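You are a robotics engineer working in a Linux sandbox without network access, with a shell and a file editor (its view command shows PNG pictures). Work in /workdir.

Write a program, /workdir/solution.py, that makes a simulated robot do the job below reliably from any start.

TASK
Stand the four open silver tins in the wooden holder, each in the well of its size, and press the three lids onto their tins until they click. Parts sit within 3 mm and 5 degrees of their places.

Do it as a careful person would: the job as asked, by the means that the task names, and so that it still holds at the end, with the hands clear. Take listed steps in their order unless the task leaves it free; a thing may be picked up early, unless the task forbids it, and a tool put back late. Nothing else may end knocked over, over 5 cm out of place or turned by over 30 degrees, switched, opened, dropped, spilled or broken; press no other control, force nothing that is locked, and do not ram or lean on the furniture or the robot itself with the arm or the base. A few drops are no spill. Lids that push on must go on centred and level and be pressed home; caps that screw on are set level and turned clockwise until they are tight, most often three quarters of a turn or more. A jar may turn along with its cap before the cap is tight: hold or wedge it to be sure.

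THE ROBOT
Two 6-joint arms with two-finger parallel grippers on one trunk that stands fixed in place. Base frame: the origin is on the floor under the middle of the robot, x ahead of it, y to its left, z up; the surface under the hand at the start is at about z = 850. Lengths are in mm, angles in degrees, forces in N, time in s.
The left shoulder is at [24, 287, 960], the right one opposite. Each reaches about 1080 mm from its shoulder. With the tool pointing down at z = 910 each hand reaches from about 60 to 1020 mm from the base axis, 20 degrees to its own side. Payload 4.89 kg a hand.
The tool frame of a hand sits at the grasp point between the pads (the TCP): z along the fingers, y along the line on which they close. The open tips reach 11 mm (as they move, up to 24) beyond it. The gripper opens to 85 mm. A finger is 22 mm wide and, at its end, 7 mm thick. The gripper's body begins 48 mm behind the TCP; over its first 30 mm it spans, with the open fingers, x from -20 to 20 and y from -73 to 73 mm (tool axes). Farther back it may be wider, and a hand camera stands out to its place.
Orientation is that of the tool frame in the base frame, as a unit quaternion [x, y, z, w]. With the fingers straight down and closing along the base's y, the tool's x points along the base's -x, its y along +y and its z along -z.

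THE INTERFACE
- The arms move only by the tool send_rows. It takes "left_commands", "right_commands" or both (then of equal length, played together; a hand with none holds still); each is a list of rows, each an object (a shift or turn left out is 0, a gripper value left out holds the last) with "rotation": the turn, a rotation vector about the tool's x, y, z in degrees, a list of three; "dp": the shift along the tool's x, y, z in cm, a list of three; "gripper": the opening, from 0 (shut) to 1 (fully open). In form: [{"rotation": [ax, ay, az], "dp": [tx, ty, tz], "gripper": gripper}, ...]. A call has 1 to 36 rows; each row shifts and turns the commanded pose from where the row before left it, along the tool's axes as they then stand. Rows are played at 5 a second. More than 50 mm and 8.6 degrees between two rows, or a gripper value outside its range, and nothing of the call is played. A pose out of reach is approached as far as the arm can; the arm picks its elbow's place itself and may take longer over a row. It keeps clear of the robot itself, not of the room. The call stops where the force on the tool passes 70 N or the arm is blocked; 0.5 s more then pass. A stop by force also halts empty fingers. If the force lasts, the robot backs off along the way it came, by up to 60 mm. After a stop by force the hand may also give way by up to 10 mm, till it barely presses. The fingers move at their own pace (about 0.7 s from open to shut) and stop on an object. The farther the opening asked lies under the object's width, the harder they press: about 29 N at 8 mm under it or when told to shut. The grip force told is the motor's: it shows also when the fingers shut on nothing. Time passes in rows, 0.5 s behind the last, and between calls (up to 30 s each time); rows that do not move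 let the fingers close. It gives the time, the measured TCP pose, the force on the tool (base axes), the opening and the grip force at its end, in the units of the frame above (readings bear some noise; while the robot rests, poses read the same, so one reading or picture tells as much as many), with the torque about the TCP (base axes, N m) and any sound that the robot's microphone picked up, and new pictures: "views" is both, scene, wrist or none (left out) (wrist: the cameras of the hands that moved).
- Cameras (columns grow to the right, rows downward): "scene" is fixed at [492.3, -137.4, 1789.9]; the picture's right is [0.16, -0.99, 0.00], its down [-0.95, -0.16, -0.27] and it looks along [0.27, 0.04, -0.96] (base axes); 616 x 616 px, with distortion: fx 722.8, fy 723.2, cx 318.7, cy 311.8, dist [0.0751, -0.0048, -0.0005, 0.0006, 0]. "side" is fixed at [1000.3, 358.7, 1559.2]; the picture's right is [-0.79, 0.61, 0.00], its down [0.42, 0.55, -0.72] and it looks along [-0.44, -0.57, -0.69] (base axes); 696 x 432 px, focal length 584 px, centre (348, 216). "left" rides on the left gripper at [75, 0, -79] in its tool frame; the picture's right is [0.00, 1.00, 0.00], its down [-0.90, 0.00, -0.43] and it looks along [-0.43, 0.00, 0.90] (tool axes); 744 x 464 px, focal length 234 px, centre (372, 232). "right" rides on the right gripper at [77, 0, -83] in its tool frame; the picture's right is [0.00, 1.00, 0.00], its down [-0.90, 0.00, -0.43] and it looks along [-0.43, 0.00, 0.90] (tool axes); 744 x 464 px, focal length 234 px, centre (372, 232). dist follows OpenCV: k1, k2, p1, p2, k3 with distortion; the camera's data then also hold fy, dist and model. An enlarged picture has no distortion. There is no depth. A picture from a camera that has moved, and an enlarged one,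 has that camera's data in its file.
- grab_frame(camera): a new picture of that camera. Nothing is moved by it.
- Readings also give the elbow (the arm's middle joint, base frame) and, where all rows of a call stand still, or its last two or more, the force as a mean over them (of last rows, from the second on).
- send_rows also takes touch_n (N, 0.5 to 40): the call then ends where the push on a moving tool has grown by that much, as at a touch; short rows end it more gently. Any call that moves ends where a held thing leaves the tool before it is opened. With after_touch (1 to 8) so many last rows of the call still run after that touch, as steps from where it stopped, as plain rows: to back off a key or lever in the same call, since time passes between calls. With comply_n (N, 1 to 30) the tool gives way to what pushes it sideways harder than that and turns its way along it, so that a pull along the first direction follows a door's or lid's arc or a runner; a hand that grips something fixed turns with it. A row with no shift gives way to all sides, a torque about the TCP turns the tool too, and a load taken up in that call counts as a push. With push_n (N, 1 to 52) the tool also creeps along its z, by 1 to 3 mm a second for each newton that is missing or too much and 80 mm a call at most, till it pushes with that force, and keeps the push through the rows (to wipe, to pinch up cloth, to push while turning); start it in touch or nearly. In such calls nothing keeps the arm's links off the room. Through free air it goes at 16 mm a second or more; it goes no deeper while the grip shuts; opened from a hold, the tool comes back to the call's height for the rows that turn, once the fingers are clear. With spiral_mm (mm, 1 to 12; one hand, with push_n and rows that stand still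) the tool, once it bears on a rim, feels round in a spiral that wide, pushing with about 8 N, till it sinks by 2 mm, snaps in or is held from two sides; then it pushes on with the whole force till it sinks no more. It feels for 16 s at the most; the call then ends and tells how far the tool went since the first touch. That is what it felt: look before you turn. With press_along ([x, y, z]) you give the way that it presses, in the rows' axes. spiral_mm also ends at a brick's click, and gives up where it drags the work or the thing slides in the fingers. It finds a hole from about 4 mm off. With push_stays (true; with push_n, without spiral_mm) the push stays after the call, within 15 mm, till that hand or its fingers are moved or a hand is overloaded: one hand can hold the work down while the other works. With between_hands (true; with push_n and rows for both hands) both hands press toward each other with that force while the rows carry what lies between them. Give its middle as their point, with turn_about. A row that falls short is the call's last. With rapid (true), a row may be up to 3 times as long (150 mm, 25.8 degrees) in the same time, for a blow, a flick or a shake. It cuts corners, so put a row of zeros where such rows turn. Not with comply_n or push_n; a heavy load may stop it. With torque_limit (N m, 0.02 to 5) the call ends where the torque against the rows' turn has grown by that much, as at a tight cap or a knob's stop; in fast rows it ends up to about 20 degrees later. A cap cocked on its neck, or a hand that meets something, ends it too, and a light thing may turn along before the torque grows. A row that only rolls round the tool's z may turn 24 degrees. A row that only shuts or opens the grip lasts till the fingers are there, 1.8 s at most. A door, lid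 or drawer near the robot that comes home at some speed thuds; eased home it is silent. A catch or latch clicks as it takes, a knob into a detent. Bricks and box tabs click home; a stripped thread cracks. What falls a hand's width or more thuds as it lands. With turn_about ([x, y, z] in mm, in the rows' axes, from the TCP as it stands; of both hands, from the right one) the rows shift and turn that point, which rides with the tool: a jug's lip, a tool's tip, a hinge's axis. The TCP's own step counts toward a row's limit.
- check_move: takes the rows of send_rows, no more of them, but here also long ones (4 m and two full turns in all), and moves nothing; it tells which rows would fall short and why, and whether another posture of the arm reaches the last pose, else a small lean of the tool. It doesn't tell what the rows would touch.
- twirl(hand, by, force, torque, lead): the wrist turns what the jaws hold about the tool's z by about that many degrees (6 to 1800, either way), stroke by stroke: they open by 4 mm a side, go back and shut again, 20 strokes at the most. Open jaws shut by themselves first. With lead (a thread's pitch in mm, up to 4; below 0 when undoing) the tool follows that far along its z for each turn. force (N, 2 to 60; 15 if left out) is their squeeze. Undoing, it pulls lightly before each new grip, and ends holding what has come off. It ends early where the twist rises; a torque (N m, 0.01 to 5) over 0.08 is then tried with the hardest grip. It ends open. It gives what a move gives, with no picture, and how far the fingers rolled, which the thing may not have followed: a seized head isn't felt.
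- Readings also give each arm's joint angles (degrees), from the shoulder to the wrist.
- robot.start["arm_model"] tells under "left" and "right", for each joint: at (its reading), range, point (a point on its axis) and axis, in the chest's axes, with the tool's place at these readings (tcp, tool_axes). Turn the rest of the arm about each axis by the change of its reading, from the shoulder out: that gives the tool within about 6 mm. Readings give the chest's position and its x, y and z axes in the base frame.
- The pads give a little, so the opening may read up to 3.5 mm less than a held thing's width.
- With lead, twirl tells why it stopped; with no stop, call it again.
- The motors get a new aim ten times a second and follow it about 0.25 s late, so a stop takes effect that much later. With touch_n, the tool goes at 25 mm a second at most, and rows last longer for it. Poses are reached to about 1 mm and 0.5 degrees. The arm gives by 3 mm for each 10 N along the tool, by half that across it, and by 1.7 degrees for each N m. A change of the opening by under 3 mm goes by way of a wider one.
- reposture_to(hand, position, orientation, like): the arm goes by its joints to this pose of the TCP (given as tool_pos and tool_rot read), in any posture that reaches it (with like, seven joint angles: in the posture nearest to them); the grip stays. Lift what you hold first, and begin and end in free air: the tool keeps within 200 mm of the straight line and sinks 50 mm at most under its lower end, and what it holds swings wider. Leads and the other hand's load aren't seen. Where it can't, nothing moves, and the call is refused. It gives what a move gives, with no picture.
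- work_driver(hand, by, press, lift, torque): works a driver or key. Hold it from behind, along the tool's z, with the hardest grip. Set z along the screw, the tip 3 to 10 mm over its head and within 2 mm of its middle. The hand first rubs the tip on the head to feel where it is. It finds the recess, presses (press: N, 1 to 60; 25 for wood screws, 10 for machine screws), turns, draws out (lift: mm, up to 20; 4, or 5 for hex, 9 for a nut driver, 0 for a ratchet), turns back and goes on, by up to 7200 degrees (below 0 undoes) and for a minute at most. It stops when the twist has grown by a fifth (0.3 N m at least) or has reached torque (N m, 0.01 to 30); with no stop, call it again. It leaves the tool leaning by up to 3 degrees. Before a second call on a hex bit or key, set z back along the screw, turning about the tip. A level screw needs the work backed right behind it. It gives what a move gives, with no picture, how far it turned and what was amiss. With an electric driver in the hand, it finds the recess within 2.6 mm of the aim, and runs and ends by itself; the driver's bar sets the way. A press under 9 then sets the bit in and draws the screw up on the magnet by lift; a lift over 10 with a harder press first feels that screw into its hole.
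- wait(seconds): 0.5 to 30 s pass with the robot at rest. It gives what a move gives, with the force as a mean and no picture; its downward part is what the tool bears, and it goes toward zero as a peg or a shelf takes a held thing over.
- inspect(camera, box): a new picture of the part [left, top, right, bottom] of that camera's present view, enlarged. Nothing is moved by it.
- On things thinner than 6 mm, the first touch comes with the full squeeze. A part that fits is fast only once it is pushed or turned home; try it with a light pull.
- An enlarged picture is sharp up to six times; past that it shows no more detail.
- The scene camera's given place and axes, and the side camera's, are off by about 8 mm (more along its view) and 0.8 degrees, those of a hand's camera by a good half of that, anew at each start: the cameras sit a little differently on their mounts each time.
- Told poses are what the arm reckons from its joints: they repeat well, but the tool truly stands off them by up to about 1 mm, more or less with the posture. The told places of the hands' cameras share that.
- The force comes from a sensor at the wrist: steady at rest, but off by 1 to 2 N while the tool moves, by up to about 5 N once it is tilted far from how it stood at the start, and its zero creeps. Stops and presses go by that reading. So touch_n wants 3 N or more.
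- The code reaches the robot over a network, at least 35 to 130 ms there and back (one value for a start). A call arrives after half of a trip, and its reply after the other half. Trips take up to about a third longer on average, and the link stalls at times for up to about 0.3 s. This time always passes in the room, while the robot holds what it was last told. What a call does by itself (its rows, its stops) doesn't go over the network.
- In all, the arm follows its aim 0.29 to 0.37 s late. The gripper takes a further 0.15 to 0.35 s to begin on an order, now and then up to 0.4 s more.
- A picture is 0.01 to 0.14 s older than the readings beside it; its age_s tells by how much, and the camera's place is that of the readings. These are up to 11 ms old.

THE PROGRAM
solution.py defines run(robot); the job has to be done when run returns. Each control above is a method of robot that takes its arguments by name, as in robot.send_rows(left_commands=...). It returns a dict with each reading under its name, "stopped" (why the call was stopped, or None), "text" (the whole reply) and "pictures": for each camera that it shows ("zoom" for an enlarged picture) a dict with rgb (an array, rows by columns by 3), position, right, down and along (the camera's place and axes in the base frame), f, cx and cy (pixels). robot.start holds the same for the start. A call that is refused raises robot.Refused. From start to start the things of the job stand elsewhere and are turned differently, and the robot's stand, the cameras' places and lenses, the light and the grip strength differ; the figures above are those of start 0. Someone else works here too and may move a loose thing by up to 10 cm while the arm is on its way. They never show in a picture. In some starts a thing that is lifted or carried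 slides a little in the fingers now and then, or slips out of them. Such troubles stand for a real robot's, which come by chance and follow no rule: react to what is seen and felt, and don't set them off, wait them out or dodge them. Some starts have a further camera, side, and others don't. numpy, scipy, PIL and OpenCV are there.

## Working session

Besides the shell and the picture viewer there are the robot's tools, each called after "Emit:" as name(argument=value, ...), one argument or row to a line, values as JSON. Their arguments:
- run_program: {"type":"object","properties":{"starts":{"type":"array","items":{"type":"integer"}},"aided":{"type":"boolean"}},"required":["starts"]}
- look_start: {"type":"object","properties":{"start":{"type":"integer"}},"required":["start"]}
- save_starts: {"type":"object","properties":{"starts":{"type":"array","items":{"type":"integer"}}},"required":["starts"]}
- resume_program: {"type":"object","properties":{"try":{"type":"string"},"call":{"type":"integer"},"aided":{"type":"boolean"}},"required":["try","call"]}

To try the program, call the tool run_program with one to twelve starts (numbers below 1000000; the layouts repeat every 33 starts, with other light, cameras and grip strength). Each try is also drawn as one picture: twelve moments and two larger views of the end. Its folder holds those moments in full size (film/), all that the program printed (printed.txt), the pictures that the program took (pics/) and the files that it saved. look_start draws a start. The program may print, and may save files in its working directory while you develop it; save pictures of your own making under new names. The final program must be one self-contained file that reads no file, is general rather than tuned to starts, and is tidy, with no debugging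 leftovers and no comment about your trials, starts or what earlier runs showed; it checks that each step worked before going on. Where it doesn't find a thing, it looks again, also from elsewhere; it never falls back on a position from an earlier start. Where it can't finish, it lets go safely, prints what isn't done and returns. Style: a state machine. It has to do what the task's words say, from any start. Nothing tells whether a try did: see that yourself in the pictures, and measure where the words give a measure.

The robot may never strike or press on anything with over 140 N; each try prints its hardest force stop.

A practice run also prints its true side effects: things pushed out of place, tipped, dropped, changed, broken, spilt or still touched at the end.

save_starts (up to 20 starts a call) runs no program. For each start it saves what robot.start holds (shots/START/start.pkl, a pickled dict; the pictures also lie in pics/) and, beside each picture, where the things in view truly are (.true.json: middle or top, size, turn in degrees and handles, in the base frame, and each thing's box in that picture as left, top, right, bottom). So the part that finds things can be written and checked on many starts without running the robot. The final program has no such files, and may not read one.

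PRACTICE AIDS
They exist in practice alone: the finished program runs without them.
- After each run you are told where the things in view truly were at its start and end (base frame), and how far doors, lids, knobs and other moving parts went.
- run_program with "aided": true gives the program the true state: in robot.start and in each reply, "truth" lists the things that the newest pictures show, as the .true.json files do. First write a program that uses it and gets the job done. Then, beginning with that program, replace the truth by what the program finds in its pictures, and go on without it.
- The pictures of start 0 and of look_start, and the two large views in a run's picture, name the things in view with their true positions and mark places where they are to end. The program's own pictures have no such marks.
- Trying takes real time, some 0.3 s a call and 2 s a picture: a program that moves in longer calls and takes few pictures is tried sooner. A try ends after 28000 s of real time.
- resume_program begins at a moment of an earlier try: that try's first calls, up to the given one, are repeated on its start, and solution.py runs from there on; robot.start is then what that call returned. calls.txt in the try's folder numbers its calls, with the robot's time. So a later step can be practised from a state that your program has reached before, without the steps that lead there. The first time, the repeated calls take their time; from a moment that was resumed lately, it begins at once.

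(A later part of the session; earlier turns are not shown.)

Emit:
run_program(
  starts=[166,167,168,169,170,171,172,173,175,176,178,179],
)

```text
start 166: the program ran to its end; ended at 523 s after 279 calls; force stops 0; side effects: none; picture: runs/038_start166/film.png
truly, at the start (base frame, mm): tiny silver tin middle [786.0, -108.0, 873.0], turned -91.0 degrees; small silver tin middle [927.0, -87.0, 873.0], turned -107.0 degrees; silver disc tin middle [837.0, -128.0, 871.0], turned -90.0 degrees; large silver tin middle [894.0, -248.0, 874.0], turned 97.0 degrees; tiny silver lid middle [740.0, -5.0, 855.0], turned -90.0 degrees; small silver lid middle [727.0, 43.0, 855.0], turned 5.0 degrees; large silver lid middle [754.0, 118.0, 855.0], turned -85.0 degrees; pick-up magnet middle [740.0, 220.0, 872.0], turned -90.0 degrees; kitchen scale tare button middle [764.0, 295.0, 869.0], slid to -0.0 (shut 0.0, open 2.0); glass bowl middle [799.0, -334.0, 890.0], turned -90.0 degrees; small binder clip jaw middle [798.0, -339.0, 874.0], turned to -0.0 degrees (shut 0.0, open 38.0); small binder clip lever middle [802.0, -344.0, 879.0], turned to -0.0 degrees (shut 0.0, open 160.0); small binder clip middle [798.0, -338.0, 872.0], turned -109.0 degrees; small binder clip lever middle [802.0, -343.0, 876.0], turned to -0.0 degrees (shut 0.0, open 160.0); kitchen scale middle [850.0, 350.0, 859.0], turned -90.0 degrees; small binder clip jaw middle [819.0, -347.0, 879.0], turned to -0.0 degrees (shut 0.0, open 38.0)
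truly, at the end (base frame, mm): tiny silver tin middle [841.0, 132.0, 874.0], turned -66.0 degrees; small silver tin middle [840.0, 59.0, 874.0], turned -61.0 degrees; silver disc tin middle [913.0, 132.0, 873.0], turned -70.0 degrees; large silver tin middle [912.0, 59.0, 876.0], turned 141.0 degrees; tiny silver lid middle [841.0, 132.0, 881.0], turned -80.0 degrees; small silver lid middle [840.0, 59.0, 881.0], turned 45.0 degrees; large silver lid middle [912.0, 59.0, 884.0], turned -84.0 degrees; kitchen scale tare button middle [764.0, 295.0, 869.0], slid to -0.0 (shut 0.0, open 2.0); cell tester middle [769.0, 525.0, 862.0], turned -90.0 degrees; cell tester test button middle [790.0, 494.0, 876.0], slid to -0.0 (shut 0.0, open 5.0); pick-up magnet middle [740.0, 220.0, 872.0], turned -90.0 degrees; glass bowl middle [799.0, -334.0, 890.0], turned -90.0 degrees; small binder clip lever middle [802.0, -344.0, 879.0], turned to -0.0 degrees (shut 0.0, open 160.0); small binder clip jaw middle [798.0, -339.0, 874.0], turned to -0.0 degrees (shut 0.0, open 38.0)
truly, parts that move: kitchen scale tare button slides from 0 (shut) to 2 (open) mm: -0 at the start, -0 to -0 on the way, -0 at the end; small binder clip jaw turns from 0 (shut) to 38 (open) degrees: -0 at the start, -0 to -0 on the way, -0 at the end; small binder clip lever turns from 0 (shut) to 160 (open) degrees: -0 at the start, -0 to -0 on the way, -0 at the end; small binder clip lever turns from 0 (shut) to 160 (open) degrees: -0 at the start, -0 to -0 on the way, -0 at the end; small binder clip jaw turns from 0 (shut) to 38 (open) degrees: -0 at the start, -0 to -0 on the way, -0 at the end; small binder clip lever turns from 0 (shut) to 160 (open) degrees: -0 at the start, -0 to -0 on the way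, -0 at the end; small binder clip jaw turns from 0 (shut) to 38 (open) degrees: -0 at the start, -0 to -0 on the way, -0 at the end; cell tester spring contact slides from 0 (shut) to 1 (open) mm: -0 at the start, -0 to -0 on the way, -0 at the end
pick (tiny tin): the tiny tin isn't where it was expected
set_down (tiny tin): it slipped out of the fingers
All four tins stand in their wells, and the lids are on.

start 167: the program ran to its end; ended at 369 s after 212 calls; force stops 0; side effects: none; picture: runs/038_start167/film.png
truly, at the start (base frame, mm): tiny silver tin middle [661.0, -203.0, 873.0], turned 136.0 degrees; small silver tin middle [818.0, -132.0, 873.0], turned -140.0 degrees; silver disc tin middle [735.0, -117.0, 871.0], turned -14.0 degrees; large silver tin middle [787.0, -200.0, 874.0], turned 0.0 degrees; tiny silver lid middle [641.0, 23.0, 855.0], turned -165.0 degrees; small silver lid middle [651.0, 80.0, 855.0], turned -85.0 degrees; large silver lid middle [655.0, 148.0, 855.0], turned -98.0 degrees; pick-up magnet middle [640.0, 220.0, 872.0], turned -90.0 degrees; kitchen scale tare button middle [664.0, 295.0, 869.0], slid to -0.0 (shut 0.0, open 2.0); glass bowl middle [680.0, -327.0, 890.0], turned -89.0 degrees; small binder clip lever middle [684.0, -337.0, 879.0], turned to -0.0 degrees (shut 0.0, open 160.0); small binder clip jaw middle [679.0, -332.0, 874.0], turned to -0.0 degrees (shut 0.0, open 38.0); small binder clip middle [679.0, -332.0, 872.0], turned -108.0 degrees; small binder clip lever middle [684.0, -337.0, 876.0], turned to -0.0 degrees (shut 0.0, open 160.0); kitchen scale middle [750.0, 350.0, 859.0], turned -90.0 degrees; small binder clip jaw middle [700.0, -341.0, 879.0], turned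 to -0.0 degrees (shut 0.0, open 38.0)
truly, at the end (base frame, mm): tiny silver tin middle [741.0, 132.0, 874.0], turned 157.0 degrees; small silver tin middle [740.0, 60.0, 874.0], turned -119.0 degrees; silver disc tin middle [812.0, 133.0, 873.0], turned 2.0 degrees; large silver tin middle [813.0, 60.0, 876.0], turned 30.0 degrees; tiny silver lid middle [741.0, 132.0, 881.0], turned -124.0 degrees; small silver lid middle [740.0, 60.0, 881.0], turned -105.0 degrees; large silver lid middle [813.0, 60.0, 884.0], turned -77.0 degrees; cell tester spring contact middle [636.0, 555.0, 869.0], slid to -0.0 (shut 0.0, open 1.0); glass bowl middle [680.0, -327.0, 890.0], turned -89.0 degrees; small binder clip lever middle [684.0, -337.0, 879.0], turned to -0.0 degrees (shut 0.0, open 160.0); small binder clip jaw middle [679.0, -332.0, 874.0], turned to -0.0 degrees (shut 0.0, open 38.0); small binder clip lever middle [684.0, -337.0, 876.0], turned to -0.0 degrees (shut 0.0, open 160.0); small binder clip middle [679.0, -332.0, 872.0], turned -108.0 degrees; cell tester test button middle [690.0, 494.0, 876.0], slid to -0.0 (shut 0.0, open 5.0); cell tester middle [669.0, 525.0, 862.0], turned -90.0 degrees; kitchen scale tare button middle [664.0, 295.0, 869.0], slid to -0.0 (shut 0.0, open 2.0)
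truly, parts that move: kitchen scale tare button slides from 0 (shut) to 2 (open) mm: -0 at the start, -0 to -0 on the way, -0 at the end; small binder clip lever turns from 0 (shut) to 160 (open) degrees: -0 at the start, -0 to -0 on the way, -0 at the end; small binder clip jaw turns from 0 (shut) to 38 (open) degrees: -0 at the start, -0 to -0 on the way, -0 at the end; small binder clip lever turns from 0 (shut) to 160 (open) degrees: -0 at the start, -0 to -0 on the way, -0 at the end; small binder clip jaw turns from 0 (shut) to 38 (open) degrees: -0 at the start, -0 to -0 on the way, -0 at the end; small binder clip jaw turns from 0 (shut) to 38 (open) degrees: -0 at the start, -0 to -0 on the way, -0 at the end; cell tester test button slides from 0 (shut) to 5 (open) mm: -0 at the start, -0 to -0 on the way, -0 at the end; cell tester spring contact slides from 0 (shut) to 1 (open) mm: -0 at the start, -0 to -0 on the way, -0 at the end
All four tins stand in their wells, and the lids are on.

start 168: the program ran to its end; ended at 376 s after 214 calls; force stops 0; side effects: none; picture: runs/038_start168/film.png
truly, at the start (base frame, mm): tiny silver tin middle [666.0, -46.0, 873.0], turned -152.0 degrees; small silver tin middle [801.0, -57.0, 873.0], turned -94.0 degrees; silver disc tin middle [731.0, -35.0, 871.0], turned -109.0 degrees; large silver tin middle [771.0, -165.0, 874.0], turned 119.0 degrees; tiny silver lid middle [640.0, 45.0, 855.0], turned -90.0 degrees; small silver lid middle [627.0, 101.0, 855.0], turned -46.0 degrees; large silver lid middle [632.0, 204.0, 855.0], turned -97.0 degrees; pick-up magnet middle [640.0, 270.0, 872.0], turned -90.0 degrees; kitchen scale tare button middle [664.0, 345.0, 869.0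], slid to -0.0 (shut 0.0, open 2.0); glass bowl middle [666.0, -267.0, 890.0], turned -94.0 degrees; small binder clip lever middle [669.0, -277.0, 879.0], turned to -0.0 degrees (shut 0.0, open 160.0); small binder clip jaw middle [665.0, -272.0, 874.0], turned to -0.0 degrees (shut 0.0, open 38.0); small binder clip middle [665.0, -272.0, 872.0], turned -113.0 degrees; small binder clip lever middle [669.0, -277.0, 876.0], turned to -0.0 degrees (shut 0.0, open 160.0); small binder clip jaw middle [685.0, -282.0, 879.0], turned to -0.0 degrees (shut 0.0, open 38.0); small binder clip middle [685.0, -282.0, 877.0], turned 73.0 degrees
truly, at the end (base frame, mm): tiny silver tin middle [741.0, 181.0, 874.0], turned -133.0 degrees; small silver tin middle [740.0, 110.0, 874.0], turned -84.0 degrees; silver disc tin middle [811.0, 183.0, 873.0], turned -89.0 degrees; large silver tin middle [812.0, 110.0, 876.0], turned 149.0 degrees; tiny silver lid middle [741.0, 181.0, 881.0], turned -41.0 degrees; small silver lid middle [740.0, 110.0, 881.0], turned -76.0 degrees; large silver lid middle [812.0, 110.0, 885.0], turned -77.0 degrees; kitchen scale tare button middle [664.0, 345.0, 869.0], slid to -0.0 (shut 0.0, open 2.0); pick-up magnet middle [640.0, 270.0, 872.0], turned -90.0 degrees; glass bowl middle [666.0, -267.0, 890.0], turned -94.0 degrees; small binder clip lever middle [669.0, -277.0, 879.0], turned to -0.0 degrees (shut 0.0, open 160.0); small binder clip lever middle [669.0, -277.0, 876.0], turned to -0.0 degrees (shut 0.0, open 160.0); cell tester test button middle [690.0, 544.0, 876.0], slid to -0.0 (shut 0.0, open 5.0); small binder clip jaw middle [665.0, -272.0, 874.0], turned to -0.0 degrees (shut 0.0, open 38.0); small binder clip middle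 [665.0, -272.0, 872.0], turned -113.0 degrees; cell tester middle [669.0, 575.0, 862.0], turned -90.0 degrees
truly, parts that move: kitchen scale tare button slides from 0 (shut) to 2 (open) mm: -0 at the start, -0 to -0 on the way, -0 at the end; small binder clip lever turns from 0 (shut) to 160 (open) degrees: -0 at the start, -0 to -0 on the way, -0 at the end; small binder clip jaw turns from 0 (shut) to 38 (open) degrees: -0 at the start, -0 to -0 on the way, -0 at the end; small binder clip lever turns from 0 (shut) to 160 (open) degrees: -0 at the start, -0 to -0 on the way, -0 at the end; small binder clip jaw turns from 0 (shut) to 38 (open) degrees: -0 at the start, -0 to -0 on the way, -0 at the end; small binder clip jaw turns from 0 (shut) to 38 (open) degrees: -0 at the start, -0 to -0 on the way, -0 at the end; cell tester spring contact slides from 0 (shut) to 1 (open) mm: -0 at the start, -0 to -0 on the way, -0 at the end; cell tester test button slides from 0 (shut) to 5 (open) mm: -0 at the start, -0 to -0 on the way, -0 at the end
All four tins stand in their wells, and the lids are on.

start 169: the program ran to its end; ended at 392 s after 230 calls; force stops 0; side effects: none; picture: runs/038_start169/film.png
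truly, at the start (base frame, mm): tiny silver tin middle [754.0, -89.0, 873.0], turned -116.0 degrees; small silver tin middle [928.0, -131.0, 873.0], turned 11.0 degrees; silver disc tin middle [833.0, -123.0, 871.0], turned -93.0 degrees; large silver tin middle [902.0, -229.0, 874.0], turned -35.0 degrees; tiny silver lid middle [717.0, 5.0, 855.0], turned -90.0 degrees; small silver lid middle [761.0, 66.0, 855.0], turned -80.0 degrees; large silver lid middle [738.0, 139.0, 855.0], turned -98.0 degrees; pick-up magnet middle [740.0, 220.0, 872.0], turned -90.0 degrees; kitchen scale tare button middle [764.0, 295.0, 869.0], slid to -0.0 (shut 0.0, open 2.0); glass bowl middle [783.0, -326.0, 890.0], turned -93.0 degrees; small binder clip jaw middle [782.0, -331.0, 874.0], turned to -0.0 degrees (shut 0.0, open 38.0); small binder clip lever middle [786.0, -336.0, 879.0], turned to -0.0 degrees (shut 0.0, open 160.0); small binder clip middle [781.0, -330.0, 872.0], turned -113.0 degrees; small binder clip lever middle [786.0, -336.0, 876.0], turned to -0.0 degrees (shut 0.0, open 160.0); small binder clip jaw middle [802.0, -341.0, 879.0], turned to -0.0 degrees (shut 0.0, open 38.0); small binder clip middle [802.0, -341.0, 877.0], turned 73.0 degrees
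truly, at the end (base frame, mm): tiny silver tin middle [841.0, 131.0, 874.0], turned -94.0 degrees; small silver tin middle [841.0, 58.0, 874.0], turned 21.0 degrees; silver disc tin middle [913.0, 131.0, 873.0], turned -73.0 degrees; large silver tin middle [913.0, 58.0, 876.0], turned 15.0 degrees; tiny silver lid middle [841.0, 131.0, 881.0], turned -99.0 degrees; small silver lid middle [841.0, 58.0, 881.0], turned -61.0 degrees; large silver lid middle [913.0, 58.0, 884.0], turned -57.0 degrees; glass bowl middle [783.0, -326.0, 890.0], turned -93.0 degrees; cell tester middle [769.0, 525.0, 862.0], turned -90.0 degrees; kitchen scale tare button middle [764.0, 295.0, 869.0], slid to -0.0 (shut 0.0, open 2.0); small binder clip lever middle [786.0, -336.0, 879.0], turned to -0.0 degrees (shut 0.0, open 160.0); cell tester test button middle [790.0, 494.0, 876.0], slid to -0.0 (shut 0.0, open 5.0); small binder clip jaw middle [782.0, -331.0, 874.0], turned to -0.0 degrees (shut 0.0, open 38.0); small binder clip middle [781.0, -330.0, 872.0], turned -113.0 degrees; small binder clip lever middle [786.0, -336.0, 876.0], turned to -0.0 degrees (shut 0.0, open 160.0); pick-up magnet middle [740.0, 220.0, 872.0], turned -90.0 degrees
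truly, parts that move: kitchen scale tare button slides from 0 (shut) to 2 (open) mm: -0 at the start, -0 to -0 on the way, -0 at the end; small binder clip jaw turns from 0 (shut) to 38 (open) degrees: -0 at the start, -0 to -0 on the way, -0 at the end; small binder clip lever turns from 0 (shut) to 160 (open) degrees: -0 at the start, -0 to -0 on the way, -0 at the end; small binder clip lever turns from 0 (shut) to 160 (open) degrees: -0 at the start, -0 to -0 on the way, -0 at the end; small binder clip jaw turns from 0 (shut) to 38 (open) degrees: -0 at the start, -0 to -0 on the way, -0 at the end; cell tester test button slides from 0 (shut) to 5 (open) mm: -0 at the start, -0 to -0 on the way, -0 at the end; small binder clip jaw turns from 0 (shut) to 38 (open) degrees: -0 at the start, -0 to -0 on the way, -0 at the end; small binder clip lever turns from 0 (shut) to 160 (open) degrees: -0 at the start, -0 to -0 on the way, -0 at the end
pick (tiny tin): the tiny tin isn't where it was expected
All four tins stand in their wells, and the lids are on.

start 170: the program ran to its end; ended at 333 s after 207 calls; force stops 0; side effects: none; picture: runs/038_start170/film.png
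truly, at the start (base frame, mm): tiny silver tin middle [756.0, -286.0, 873.0], turned 44.0 degrees; small silver tin middle [930.0, -167.0, 873.0], turned 149.0 degrees; silver disc tin middle [843.0, -192.0, 871.0], turned -147.0 degrees; large silver tin middle [911.0, -324.0, 874.0], turned 75.0 degrees; tiny silver lid middle [740.0, -55.0, 855.0], turned -90.0 degrees; small silver lid middle [753.0, 19.0, 855.0], turned -75.0 degrees; large silver lid middle [733.0, 104.0, 855.0], turned -86.0 degrees; pick-up magnet middle [740.0, 170.0, 872.0], turned -90.0 degrees; kitchen scale tare button middle [764.0, 245.0, 869.0], slid to -0.0 (shut 0.0, open 2.0); kitchen scale middle [850.0, 300.0, 859.0], turned -90.0 degrees; wooden disc holder middle [875.0, 45.0, 861.0], turned -90.0 degrees; cell tester test button middle [790.0, 444.0, 876.0], slid to -0.0 (shut 0.0, open 5.0); glass bowl middle [799.0, -384.0, 890.0], turned -90.0 degrees; small binder clip jaw middle [798.0, -389.0, 874.0], turned to -0.0 degrees (shut 0.0, open 38.0)
truly, at the end (base frame, mm): tiny silver tin middle [840.0, 81.0, 874.0], turned 105.0 degrees; small silver tin middle [840.0, 9.0, 874.0], turned 160.0 degrees; silver disc tin middle [912.0, 82.0, 873.0], turned -137.0 degrees; large silver tin middle [911.0, 8.0, 876.0], turned 106.0 degrees; tiny silver lid middle [840.0, 81.0, 881.0], turned -70.0 degrees; small silver lid middle [840.0, 9.0, 881.0], turned -55.0 degrees; large silver lid middle [911.0, 8.0, 884.0], turned -36.0 degrees; cell tester middle [769.0, 475.0, 862.0], turned -90.0 degrees; cell tester test button middle [790.0, 444.0, 876.0], slid to -0.0 (shut 0.0, open 5.0); aa battery middle [737.0, 600.0, 857.0], turned -82.0 degrees; glass bowl middle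 [799.0, -384.0, 890.0], turned -90.0 degrees; small binder clip jaw middle [798.0, -389.0, 874.0], turned to -0.0 degrees (shut 0.0, open 38.0); small binder clip middle [798.0, -389.0, 872.0], turned -109.0 degrees
truly, parts that move: kitchen scale tare button slides from 0 (shut) to 2 (open) mm: -0 at the start, -0 to -0 on the way, -0 at the end; cell tester test button slides from 0 (shut) to 5 (open) mm: -0 at the start, -0 to -0 on the way, -0 at the end; small binder clip jaw turns from 0 (shut) to 38 (open) degrees: -0 at the start, -0 to -0 on the way, -0 at the end; small binder clip jaw turns from 0 (shut) to 38 (open) degrees: -0 at the start, -0 to -0 on the way, -0 at the end; small binder clip jaw turns from 0 (shut) to 38 (open) degrees: -0 at the start, -0 to -0 on the way, -0 at the end; bend of the ribbon cable turns from -80 (shut) to 80 (open) degrees: 0 at the start, 0 to 0 on the way, 0 at the end; small binder clip lever turns from 0 (shut) to 160 (open) degrees: -0 at the start, -0 to -0 on the way, -0 at the end; small binder clip lever turns from 0 (shut) to 160 (open) degrees: -0 at the start, -0 to -0 on the way, -0 at the end
All four tins stand in their wells, and the lids are on.

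start 171: the program ran to its end; ended at 365 s after 212 calls; force stops 0; side effects: none; picture: runs/038_start171/film.png
truly, at the start (base frame, mm): tiny silver tin middle [759.0, -167.0, 873.0], turned 136.0 degrees; small silver tin middle [920.0, -165.0, 873.0], turned -90.0 degrees; silver disc tin middle [837.0, -178.0, 871.0], turned -90.0 degrees; large silver tin middle [885.0, -265.0, 874.0], turned -90.0 degrees; tiny silver lid middle [740.0, -55.0, 855.0], turned -90.0 degrees; small silver lid middle [730.0, 3.0, 855.0], turned -72.0 degrees; large silver lid middle [757.0, 89.0, 855.0], turned -97.0 degrees; kitchen scale tare button middle [764.0, 245.0, 869.0], slid to -0.0 (shut 0.0, open 2.0); pick-up magnet middle [740.0, 170.0, 872.0], turned -90.0 degrees; glass bowl middle [799.0, -384.0, 890.0], turned -90.0 degrees; kitchen scale middle [850.0, 300.0, 859.0], turned -90.0 degrees; cell tester test button middle [790.0, 444.0, 876.0], slid to -0.0 (shut 0.0, open 5.0); small binder clip jaw middle [798.0, -389.0, 874.0], turned to -0.0 degrees (shut 0.0, open 38.0); small binder clip lever middle [802.0, -394.0, 879.0], turned to -0.0 degrees (shut 0.0, open 160.0); small binder clip middle [798.0, -389.0, 872.0], turned -109.0 degrees; small binder clip lever middle [802.0, -394.0, 876.0], turned to -0.0 degrees (shut 0.0, open 160.0)
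truly, at the end (base frame, mm): tiny silver tin middle [840.0, 81.0, 874.0], turned 157.0 degrees; small silver tin middle [840.0, 8.0, 874.0], turned -81.0 degrees; silver disc tin middle [911.0, 81.0, 873.0], turned -70.0 degrees; large silver tin middle [912.0, 8.0, 876.0], turned -50.0 degrees; tiny silver lid middle [840.0, 81.0, 881.0], turned -90.0 degrees; small silver lid middle [840.0, 8.0, 881.0], turned -81.0 degrees; large silver lid middle [912.0, 8.0, 884.0], turned -87.0 degrees; cell tester middle [769.0, 475.0, 862.0], turned -90.0 degrees; cell tester test button middle [790.0, 444.0, 876.0], slid to -0.0 (shut 0.0, open 5.0); aa battery middle [737.0, 600.0, 857.0], turned -82.0 degrees; glass bowl middle [799.0, -384.0, 890.0], turned -90.0 degrees; small binder clip jaw middle [798.0, -389.0, 874.0], turned to -0.0 degrees (shut 0.0, open 38.0); small binder clip middle [798.0, -389.0, 872.0], turned -109.0 degrees; small binder clip lever middle [802.0, -394.0, 879.0], turned to -0.0 degrees (shut 0.0, open 160.0); small binder clip lever middle [802.0, -394.0, 876.0], turned to -0.0 degrees (shut 0.0, open 160.0)
truly, parts that move: kitchen scale tare button slides from 0 (shut) to 2 (open) mm: -0 at the start, -0 to -0 on the way, -0 at the end; cell tester test button slides from 0 (shut) to 5 (open) mm: -0 at the start, -0 to -0 on the way, -0 at the end; small binder clip jaw turns from 0 (shut) to 38 (open) degrees: -0 at the start, -0 to -0 on the way, -0 at the end; small binder clip lever turns from 0 (shut) to 160 (open) degrees: -0 at the start, -0 to -0 on the way, -0 at the end; small binder clip lever turns from 0 (shut) to 160 (open) degrees: -0 at the start, -0 to -0 on the way, -0 at the end; small binder clip lever turns from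 0 (shut) to 160 (open) degrees: -0 at the start, -0 to -0 on the way, -0 at the end; small binder clip jaw turns from 0 (shut) to 38 (open) degrees: -0 at the start, -0 to -0 on the way, -0 at the end; small binder clip jaw turns from 0 (shut) to 38 (open) degrees: -0 at the start, -0 to -0 on the way, -0 at the end
All four tins stand in their wells, and the lids are on.

start 172: the program ran to its end; ended at 407 s after 233 calls; force stops 0; side effects: none; picture: runs/038_start172/film.png
truly, at the start (base frame, mm): tiny silver tin middle [659.0, -216.0, 873.0], turned 16.0 degrees; small silver tin middle [820.0, -165.0, 873.0], turned -90.0 degrees; silver disc tin middle [722.0, -144.0, 871.0], turned -127.0 degrees; large silver tin middle [785.0, -265.0, 874.0], turned -90.0 degrees; tiny silver lid middle [640.0, -55.0, 855.0], turned -90.0 degrees; small silver lid middle [625.0, 19.0, 855.0], turned 18.0 degrees; large silver lid middle [644.0, 98.0, 855.0], turned -94.0 degrees; pick-up magnet middle [640.0, 170.0, 872.0], turned -90.0 degrees; kitchen scale tare button middle [664.0, 245.0, 869.0], slid to -0.0 (shut 0.0, open 2.0); kitchen scale middle [750.0, 300.0, 859.0], turned -90.0 degrees; glass bowl middle [699.0, -384.0, 890.0], turned -90.0 degrees; small binder clip lever middle [702.0, -394.0, 879.0], turned to -0.0 degrees (shut 0.0, open 160.0); small binder clip jaw middle [698.0, -389.0, 874.0], turned to -0.0 degrees (shut 0.0, open 38.0); small binder clip lever middle [702.0, -394.0, 876.0], turned to -0.0 degrees (shut 0.0, open 160.0); small binder clip middle [698.0, -389.0, 872.0], turned -109.0 degrees; cell tester test button middle [690.0, 444.0, 876.0], slid to -0.0 (shut 0.0, open 5.0)
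truly, at the end (base frame, mm): tiny silver tin middle [740.0, 82.0, 874.0], turned 37.0 degrees; small silver tin middle [740.0, 9.0, 874.0], turned -82.0 degrees; silver disc tin middle [811.0, 83.0, 873.0], turned -117.0 degrees; large silver tin middle [812.0, 11.0, 876.0], turned -49.0 degrees; tiny silver lid middle [740.0, 82.0, 881.0], turned -80.0 degrees; small silver lid middle [740.0, 9.0, 881.0], turned 58.0 degrees; large silver lid middle [812.0, 11.0, 884.0], turned -123.0 degrees; cell tester spring contact middle [636.0, 505.0, 869.0], slid to -0.0 (shut 0.0, open 1.0); cell tester middle [669.0, 475.0, 862.0], turned -90.0 degrees; cell tester test button middle [690.0, 444.0, 876.0], slid to -0.0 (shut 0.0, open 5.0); glass bowl middle [699.0, -384.0, 890.0], turned -90.0 degrees; small binder clip lever middle [702.0, -394.0, 879.0], turned to -0.0 degrees (shut 0.0, open 160.0); small binder clip jaw middle [698.0, -389.0, 874.0], turned to -0.0 degrees (shut 0.0, open 38.0); small binder clip middle [698.0, -389.0, 872.0], turned -109.0 degrees; small binder clip lever middle [702.0, -394.0, 876.0], turned to -0.0 degrees (shut 0.0, open 160.0); aa battery middle [637.0, 600.0, 857.0], turned -82.0 degrees
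truly, parts that move: kitchen scale tare button slides from 0 (shut) to 2 (open) mm: -0 at the start, -0 to -0 on the way, -0 at the end; small binder clip lever turns from 0 (shut) to 160 (open) degrees: -0 at the start, -0 to -0 on the way, -0 at the end; small binder clip jaw turns from 0 (shut) to 38 (open) degrees: -0 at the start, -0 to -0 on the way, -0 at the end; small binder clip lever turns from 0 (shut) to 160 (open) degrees: -0 at the start, -0 to -0 on the way, -0 at the end; cell tester test button slides from 0 (shut) to 5 (open) mm: -0 at the start, -0 to -0 on the way, -0 at the end; small binder clip jaw turns from 0 (shut) to 38 (open) degrees: -0 at the start, -0 to -0 on the way, -0 at the end; small binder clip jaw turns from 0 (shut) to 38 (open) degrees: -0 at the start, -0 to -0 on the way, -0 at the end; small binder clip lever turns from 0 (shut) to 160 (open) degrees: -0 at the start, -0 to -0 on the way, -0 at the end
pick (small tin): the small tin isn't where it was expected
All four tins stand in their wells, and the lids are on.

start 173: the program ran to its end; ended at 372 s after 216 calls; force stops 0; side effects: none; picture: runs/038_start173/film.png
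truly, at the start (base frame, mm): tiny silver tin middle [667.0, -135.0, 873.0], turned -52.0 degrees; small silver tin middle [838.0, -117.0, 873.0], turned -93.0 degrees; silver disc tin middle [763.0, -119.0, 871.0], turned -126.0 degrees; large silver tin middle [812.0, -210.0, 874.0], turned -50.0 degrees; tiny silver lid middle [690.0, 2.0, 855.0], turned 155.0 degrees; small silver lid middle [693.0, 73.0, 855.0], turned -89.0 degrees; large silver lid middle [671.0, 146.0, 855.0], turned 161.0 degrees; glass bowl middle [706.0, -329.0, 890.0], turned -93.0 degrees; small binder clip jaw middle [705.0, -334.0, 874.0], turned to -0.0 degrees (shut 0.0, open 38.0); small binder clip lever middle [709.0, -339.0, 879.0], turned to -0.0 degrees (shut 0.0, open 160.0); small binder clip middle [705.0, -334.0, 872.0], turned -112.0 degrees; small binder clip lever middle [709.0, -339.0, 876.0], turned to -0.0 degrees (shut 0.0, open 160.0); small binder clip jaw middle [725.0, -344.0, 879.0], turned to -0.0 degrees (shut 0.0, open 38.0); small binder clip middle [725.0, -344.0, 877.0], turned 74.0 degrees; pick-up magnet middle [690.0, 220.0, 872.0], turned -90.0 degrees; kitchen scale tare button middle [714.0, 295.0, 869.0], slid to -0.0 (shut 0.0, open 2.0)
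truly, at the end (base frame, mm): tiny silver tin middle [790.0, 131.0, 874.0], turned -32.0 degrees; small silver tin middle [790.0, 59.0, 874.0], turned -84.0 degrees; silver disc tin middle [861.0, 132.0, 873.0], turned -107.0 degrees; large silver tin middle [862.0, 58.0, 876.0], turned -19.0 degrees; tiny silver lid middle [790.0, 131.0, 881.0], turned 175.0 degrees; small silver lid middle [790.0, 59.0, 881.0], turned -80.0 degrees; large silver lid middle [862.0, 58.0, 884.0], turned -160.0 degrees; glass bowl middle [706.0, -329.0, 890.0], turned -93.0 degrees; small binder clip lever middle [709.0, -339.0, 879.0], turned to -0.0 degrees (shut 0.0, open 160.0); small binder clip jaw middle [705.0, -334.0, 874.0], turned to -0.0 degrees (shut 0.0, open 38.0); small binder clip lever middle [709.0, -339.0, 876.0], turned to -0.0 degrees (shut 0.0, open 160.0); small binder clip middle [705.0, -334.0, 872.0], turned -112.0 degrees; small binder clip jaw middle [725.0, -344.0, 879.0], turned to -0.0 degrees (shut 0.0, open 38.0); small binder clip middle [725.0, -344.0, 877.0], turned 74.0 degrees; cell tester test button middle [740.0, 494.0, 876.0], slid to -0.0 (shut 0.0, open 5.0); cell tester middle [719.0, 525.0, 862.0], turned -90.0 degrees
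truly, parts that move: small binder clip jaw turns from 0 (shut) to 38 (open) degrees: -0 at the start, -0 to -0 on the way, -0 at the end; small binder clip lever turns from 0 (shut) to 160 (open) degrees: -0 at the start, -0 to -0 on the way, -0 at the end; small binder clip lever turns from 0 (shut) to 160 (open) degrees: -0 at the start, -0 to -0 on the way, -0 at the end; small binder clip jaw turns from 0 (shut) to 38 (open) degrees: -0 at the start, -0 to -0 on the way, -0 at the end; kitchen scale tare button slides from 0 (shut) to 2 (open) mm: -0 at the start, -0 to -0 on the way, -0 at the end; cell tester test button slides from 0 (shut) to 5 (open) mm: -0 at the start, -0 to -0 on the way, -0 at the end; small binder clip lever turns from 0 (shut) to 160 (open) degrees: -0 at the start, -0 to -0 on the way, -0 at the end; small binder clip lever turns from 0 (shut) to 160 (open) degrees: -0 at the start, -0 to -0 on the way, -0 at the end
All four tins stand in their wells, and the lids are on.

start 175: the program ran to its end; ended at 340 s after 210 calls; force stops 0; side effects: none; picture: runs/038_start175/film.png
truly, at the start (base frame, mm): tiny silver tin middle [781.0, -280.0, 873.0], turned -176.0 degrees; small silver tin middle [906.0, -134.0, 873.0], turned -137.0 degrees; silver disc tin middle [818.0, -158.0, 871.0], turned -113.0 degrees; large silver tin middle [917.0, -250.0, 874.0], turned -91.0 degrees; tiny silver lid middle [740.0, -55.0, 855.0], turned -90.0 degrees; small silver lid middle [730.0, 5.0, 855.0], turned -82.0 degrees; large silver lid middle [737.0, 106.0, 855.0], turned -77.0 degrees; glass bowl middle [799.0, -384.0, 890.0], turned -90.0 degrees; small binder clip lever middle [802.0, -394.0,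 879.0], turned to -0.0 degrees (shut 0.0, open 160.0); small binder clip jaw middle [798.0, -389.0, 874.0], turned to -0.0 degrees (shut 0.0, open 38.0); small binder clip lever middle [802.0, -394.0, 876.0], turned to -0.0 degrees (shut 0.0, open 160.0); small binder clip middle [798.0, -389.0, 872.0], turned -109.0 degrees; small binder clip jaw middle [819.0, -398.0, 879.0], turned to -0.0 degrees (shut 0.0, open 38.0); pick-up magnet middle [740.0, 170.0, 872.0], turned -90.0 degrees; kitchen scale tare button middle [764.0, 245.0, 869.0], slid to -0.0 (shut 0.0, open 2.0); tied cable bundle middle [907.0, -482.0, 861.0], turned -90.0 degrees
truly, at the end (base frame, mm): tiny silver tin middle [840.0, 80.0, 874.0], turned -106.0 degrees; small silver tin middle [840.0, 8.0, 874.0], turned -127.0 degrees; silver disc tin middle [912.0, 81.0, 873.0], turned -93.0 degrees; large silver tin middle [910.0, 8.0, 876.0], turned -51.0 degrees; tiny silver lid middle [840.0, 80.0, 881.0], turned -70.0 degrees; small silver lid middle [840.0, 8.0, 881.0], turned -63.0 degrees; large silver lid middle [910.0, 8.0, 884.0], turned -67.0 degrees; cell tester middle [769.0, 475.0, 862.0], turned -90.0 degrees; cell tester test button middle [790.0, 444.0, 876.0], slid to -0.0 (shut 0.0, open 5.0); aa battery middle [737.0, 600.0, 857.0], turned -82.0 degrees; glass bowl middle [799.0, -384.0, 890.0], turned -90.0 degrees; small binder clip jaw middle [798.0, -389.0, 874.0], turned to -0.0 degrees (shut 0.0, open 38.0); small binder clip middle [798.0, -389.0, 872.0], turned -109.0 degrees; small binder clip lever middle [802.0, -394.0, 879.0], turned to -0.0 degrees (shut 0.0, open 160.0); small binder clip lever middle [802.0, -394.0, 876.0], turned to -0.0 degrees (shut 0.0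, open 160.0)
truly, parts that move: small binder clip lever turns from 0 (shut) to 160 (open) degrees: -0 at the start, -0 to -0 on the way, -0 at the end; small binder clip jaw turns from 0 (shut) to 38 (open) degrees: -0 at the start, -0 to -0 on the way, -0 at the end; small binder clip lever turns from 0 (shut) to 160 (open) degrees: -0 at the start, -0 to -0 on the way, -0 at the end; small binder clip jaw turns from 0 (shut) to 38 (open) degrees: -0 at the start, -0 to -0 on the way, -0 at the end; kitchen scale tare button slides from 0 (shut) to 2 (open) mm: -0 at the start, -0 to -0 on the way, -0 at the end; small binder clip jaw turns from 0 (shut) to 38 (open) degrees: -0 at the start, -0 to -0 on the way, -0 at the end; cell tester test button slides from 0 (shut) to 5 (open) mm: -0 at the start, -0 to -0 on the way, -0 at the end; small binder clip lever turns from 0 (shut) to 160 (open) degrees: -0 at the start, -0 to -0 on the way, -0 at the end
All four tins stand in their wells, and the lids are on.

start 176: the program ran to its end; ended at 434 s after 239 calls; force stops 0; side effects: none; picture: runs/038_start176/film.png
truly, at the start (base frame, mm): tiny silver tin middle [674.0, -278.0, 863.0], turned 93.0 degrees; small silver tin middle [876.0, -182.0, 873.0], turned 12.0 degrees; silver disc tin middle [777.0, -164.0, 871.0], turned 43.0 degrees; large silver tin middle [835.0, -265.0, 874.0], turned -90.0 degrees; tiny silver lid middle [677.0, -50.0, 855.0], turned -93.0 degrees; small silver lid middle [674.0, 9.0, 855.0], turned -122.0 degrees; large silver lid middle [686.0, 98.0, 855.0], turned -98.0 degrees; glass bowl middle [749.0, -384.0, 890.0], turned -90.0 degrees; small binder clip jaw middle [748.0, -389.0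, 874.0], turned to -0.0 degrees (shut 0.0, open 38.0); small binder clip lever middle [752.0, -394.0, 879.0], turned to -0.0 degrees (shut 0.0, open 160.0); small binder clip middle [748.0, -388.0, 872.0], turned -109.0 degrees; small binder clip lever middle [752.0, -393.0, 876.0], turned to -0.0 degrees (shut 0.0, open 160.0); small binder clip jaw middle [769.0, -397.0, 879.0], turned to -0.0 degrees (shut 0.0, open 38.0); small binder clip middle [769.0, -397.0, 877.0], turned 77.0 degrees; pick-up magnet middle [690.0, 170.0, 872.0], turned -90.0 degrees; kitchen scale tare button middle [714.0, 245.0, 869.0], slid to -0.0 (shut 0.0, open 2.0)
truly, at the end (base frame, mm): tiny silver tin middle [790.0, 81.0, 874.0], turned 122.0 degrees; small silver tin middle [790.0, 8.0, 874.0], turned 22.0 degrees; silver disc tin middle [860.0, 80.0, 873.0], turned 63.0 degrees; large silver tin middle [862.0, 9.0, 876.0], turned -54.0 degrees; tiny silver lid middle [790.0, 81.0, 881.0], turned -83.0 degrees; small silver lid middle [790.0, 8.0, 881.0], turned -112.0 degrees; large silver lid middle [862.0, 9.0, 884.0], turned -98.0 degrees; cell tester middle [719.0, 475.0, 862.0], turned -90.0 degrees; cell tester test button middle [740.0, 444.0, 876.0], slid to -0.0 (shut 0.0, open 5.0); glass bowl middle [749.0, -384.0, 890.0], turned -90.0 degrees; aa battery middle [687.0, 600.0, 857.0], turned -82.0 degrees; small binder clip jaw middle [748.0, -389.0, 874.0], turned to -0.0 degrees (shut 0.0, open 38.0); small binder clip lever middle [752.0, -394.0, 879.0], turned to -0.0 degrees (shut 0.0, open 160.0); small binder clip middle [748.0, -388.0, 872.0], turned -109.0 degrees; small binder clip lever middle [752.0, -393.0, 876.0], turned to -0.0 degrees (shut 0.0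, open 160.0); small binder clip jaw middle [769.0, -397.0, 879.0], turned to -0.0 degrees (shut 0.0, open 38.0)
truly, parts that move: small binder clip jaw turns from 0 (shut) to 38 (open) degrees: -0 at the start, -0 to -0 on the way, -0 at the end; small binder clip lever turns from 0 (shut) to 160 (open) degrees: -0 at the start, -0 to -0 on the way, -0 at the end; small binder clip lever turns from 0 (shut) to 160 (open) degrees: -0 at the start, -0 to -0 on the way, -0 at the end; small binder clip jaw turns from 0 (shut) to 38 (open) degrees: -0 at the start, -0 to -0 on the way, -0 at the end; kitchen scale tare button slides from 0 (shut) to 2 (open) mm: -0 at the start, -0 to -0 on the way, -0 at the end; cell tester test button slides from 0 (shut) to 5 (open) mm: -0 at the start, -0 to -0 on the way, -0 at the end; small binder clip jaw turns from 0 (shut) to 38 (open) degrees: -0 at the start, -0 to -0 on the way, -0 at the end; small binder clip lever turns from 0 (shut) to 160 (open) degrees: -0 at the start, -0 to -0 on the way, -0 at the end
All four tins stand in their wells, and the lids are on.

start 178: the program ran to its end; ended at 389 s after 231 calls; force stops 0; side effects: none; picture: runs/038_start178/film.png
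truly, at the start (base frame, mm): tiny silver tin middle [818.0, -156.0, 873.0], turned 100.0 degrees; small silver tin middle [896.0, -36.0, 873.0], turned -65.0 degrees; silver disc tin middle [815.0, -100.0, 871.0], turned 26.0 degrees; large silver tin middle [912.0, -198.0, 874.0], turned 51.0 degrees; tiny silver lid middle [740.0, 45.0, 855.0], turned -90.0 degrees; small silver lid middle [744.0, 112.0, 855.0], turned -93.0 degrees; large silver lid middle [749.0, 198.0, 855.0], turned -105.0 degrees; pick-up magnet middle [740.0, 270.0, 872.0], turned -90.0 degrees; kitchen scale tare button middle [764.0, 345.0, 869.0], slid to -0.0 (shut 0.0, open 2.0); glass bowl middle [799.0, -284.0, 890.0], turned -90.0 degrees; small binder clip jaw middle [798.0, -289.0, 874.0], turned to -0.0 degrees (shut 0.0, open 38.0); small binder clip lever middle [802.0, -294.0, 879.0], turned to -0.0 degrees (shut 0.0, open 160.0); small binder clip middle [798.0, -289.0, 872.0], turned -109.0 degrees; small binder clip jaw middle [819.0, -298.0, 879.0], turned to -0.0 degrees (shut 0.0, open 38.0)
truly, at the end (base frame, mm): tiny silver tin middle [840.0, 181.0, 874.0], turned 132.0 degrees; small silver tin middle [840.0, 108.0, 874.0], turned -55.0 degrees; silver disc tin middle [912.0, 180.0, 873.0], turned 46.0 degrees; large silver tin middle [912.0, 108.0, 876.0], turned 61.0 degrees; tiny silver lid middle [840.0, 181.0, 881.0], turned -80.0 degrees; small silver lid middle [840.0, 108.0, 881.0], turned -93.0 degrees; large silver lid middle [912.0, 108.0, 884.0], turned -75.0 degrees; kitchen scale tare button middle [764.0, 345.0, 869.0], slid to -0.0 (shut 0.0, open 2.0); pick-up magnet middle [740.0, 270.0, 872.0], turned -90.0 degrees; cell tester test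 button middle [790.0, 544.0, 876.0], slid to -0.0 (shut 0.0, open 5.0); cell tester middle [769.0, 575.0, 862.0], turned -90.0 degrees
truly, parts that move: kitchen scale tare button slides from 0 (shut) to 2 (open) mm: -0 at the start, -0 to -0 on the way, -0 at the end; small binder clip jaw turns from 0 (shut) to 38 (open) degrees: -0 at the start, -0 to -0 on the way, -0 at the end; small binder clip lever turns from 0 (shut) to 160 (open) degrees: -0 at the start, -0 to -0 on the way, -0 at the end; small binder clip jaw turns from 0 (shut) to 38 (open) degrees: -0 at the start, -0 to -0 on the way, -0 at the end; cell tester test button slides from 0 (shut) to 5 (open) mm: -0 at the start, -0 to -0 on the way, -0 at the end; bend of the ribbon cable turns from -80 (shut) to 80 (open) degrees: 0 at the start, 0 to 0 on the way, 0 at the end; small binder clip lever turns from 0 (shut) to 160 (open) degrees: -0 at the start, -0 to -0 on the way, -0 at the end; small binder clip lever turns from 0 (shut) to 160 (open) degrees: -0 at the start, -0 to -0 on the way, -0 at the end
All four tins stand in their wells, and the lids are on.

start 179: the program ran to its end; ended at 403 s after 242 calls; force stops 0; side effects: none; picture: runs/038_start179/film.png
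truly, at the start (base frame, mm): tiny silver tin middle [703.0, -49.0, 873.0], turned 109.0 degrees; small silver tin middle [849.0, -37.0, 873.0], turned -3.0 degrees; silver disc tin middle [786.0, -73.0, 871.0], turned -95.0 degrees; large silver tin middle [844.0, -227.0, 874.0], turned 119.0 degrees; tiny silver lid middle [666.0, 57.0, 855.0], turned -99.0 degrees; small silver lid middle [751.0, 269.0, 855.0], turned -35.0 degrees; large silver lid middle [688.0, 191.0, 855.0], turned -89.0 degrees; pick-up magnet middle [690.0, 270.0, 872.0], turned -90.0 degrees; kitchen scale tare button middle [714.0, 345.0, 869.0], slid to -0.0 (shut 0.0, open 2.0); glass bowl middle [732.0, -275.0, 890.0], turned -95.0 degrees; small binder clip lever middle [735.0, -285.0, 879.0], turned to -0.0 degrees (shut 0.0, open 160.0); small binder clip jaw middle [731.0, -280.0, 874.0], turned to -0.0 degrees (shut 0.0, open 38.0); small binder clip middle [730.0, -279.0, 872.0], turned -114.0 degrees; kitchen scale middle [800.0, 400.0, 859.0], turned -90.0 degrees; small binder clip jaw middle [751.0, -290.0, 879.0], turned to -0.0 degrees (shut 0.0, open 38.0); wooden disc holder middle [825.0, 145.0, 861.0], turned -90.0 degrees
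truly, at the end (base frame, mm): tiny silver tin middle [791.0, 181.0, 874.0], turned 130.0 degrees; small silver tin middle [791.0, 109.0, 874.0], turned 8.0 degrees; silver disc tin middle [861.0, 180.0, 873.0], turned -89.0 degrees; large silver tin middle [863.0, 109.0, 876.0], turned 170.0 degrees; tiny silver lid middle [791.0, 181.0, 881.0], turned -79.0 degrees; small silver lid middle [791.0, 109.0, 881.0], turned -56.0 degrees; large silver lid middle [863.0, 109.0, 884.0], turned -39.0 degrees; kitchen scale tare button middle [714.0, 345.0, 869.0], slid to -0.0 (shut 0.0, open 2.0); pick-up magnet middle [690.0, 270.0, 872.0], turned -90.0 degrees; cell tester spring contact middle [686.0, 605.0, 869.0], slid to -0.0 (shut 0.0, open 1.0); cell tester test button middle [740.0, 544.0, 876.0], slid to -0.0 (shut 0.0, open 5.0); glass bowl middle [732.0, -275.0, 890.0], turned -95.0 degrees; cell tester middle [719.0, 575.0, 862.0], turned -90.0 degrees; small binder clip lever middle [735.0, -285.0, 879.0], turned to -0.0 degrees (shut 0.0, open 160.0); small binder clip jaw middle [731.0, -280.0, 874.0], turned to -0.0 degrees (shut 0.0, open 38.0); small binder clip middle [730.0, -279.0, 872.0], turned -114.0 degrees
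truly, parts that move: kitchen scale tare button slides from 0 (shut) to 2 (open) mm: -0 at the start, -0 to -0 on the way, -0 at the end; small binder clip lever turns from 0 (shut) to 160 (open) degrees: -0 at the start, -0 to -0 on the way, -0 at the end; small binder clip jaw turns from 0 (shut) to 38 (open) degrees: -0 at the start, -0 to -0 on the way, -0 at the end; small binder clip jaw turns from 0 (shut) to 38 (open) degrees: -0 at the start, -0 to -0 on the way, -0 at the end; cell tester test button slides from 0 (shut) to 5 (open) mm: -0 at the start, -0 to -0 on the way, -0 at the end; small binder clip jaw turns from 0 (shut) to 38 (open) degrees: -0 at the start, -0 to -0 on the way, -0 at the end; bend of the ribbon cable turns from -80 (shut) to 80 (open) degrees: 0 at the start, 0 to 0 on the way, 0 at the end; bend of the ribbon cable turns from -80 (shut) to 80 (open) degrees: 0 at the start, 0 to 0 on the way, 0 at the end
pick (medium tin): the medium tin isn't where it was expected
All four tins stand in their wells, and the lids are on.
```

```bash
cd /workdir && cmp solution.py exp/final_038.py && echo same && cat exp/ends.py && python3 exp/ends.py '038_*' && wc solution.py
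```

```text
same
import sys,glob,json,cv2,numpy as np
def aim(p,z):
    j=json.load(open(p)); r,d,a,o=(np.array(j[k],float) for k in('right','down','along','position'))
    ray=a+r*(372-j['cx'])/j['f']+d*(232-j['cy'])/j['f']
    return o+ray*(z-o[2])/ray[2], j['f']
rows=[]
for r in [p for a in sys.argv[1:] for p in sorted(glob.glob('runs/'+a))]:
    ps=sorted(glob.glob(r+'/pics/*_zoom.json'))
    centre=(aim(ps[-1],872)[0]+aim(ps[-2],872)[0])/2
    row=[]
    for p in ps:
        q,f=aim(p,885); o=np.array(json.load(open(p))['position'])
        if 38<np.linalg.norm((q-centre)[:2])<64 and 150<np.linalg.norm(q-o)<185 and f>700:
            im=cv2.imread(p[:-4]+'png')[62:402,202:542]
            row.append(cv2.resize(im,(96,96),interpolation=cv2.INTER_AREA))
    row=row[-14:]; row+= [np.zeros((96,96,3),np.uint8)]*(14-len(row))
    row.append(cv2.resize(cv2.imread(ps[-1][:-4]+'png')[52:412,122:622],(133,96),interpolation=cv2.INTER_AREA))
    row=np.hstack(row); cv2.putText(row,r.split('start')[1],(2,14),0,.5,(0,255,255),2); rows.append(row)
cv2.imwrite('pics/a.png',np.vstack(rows))
 1579  8896 77309 solution.py
```

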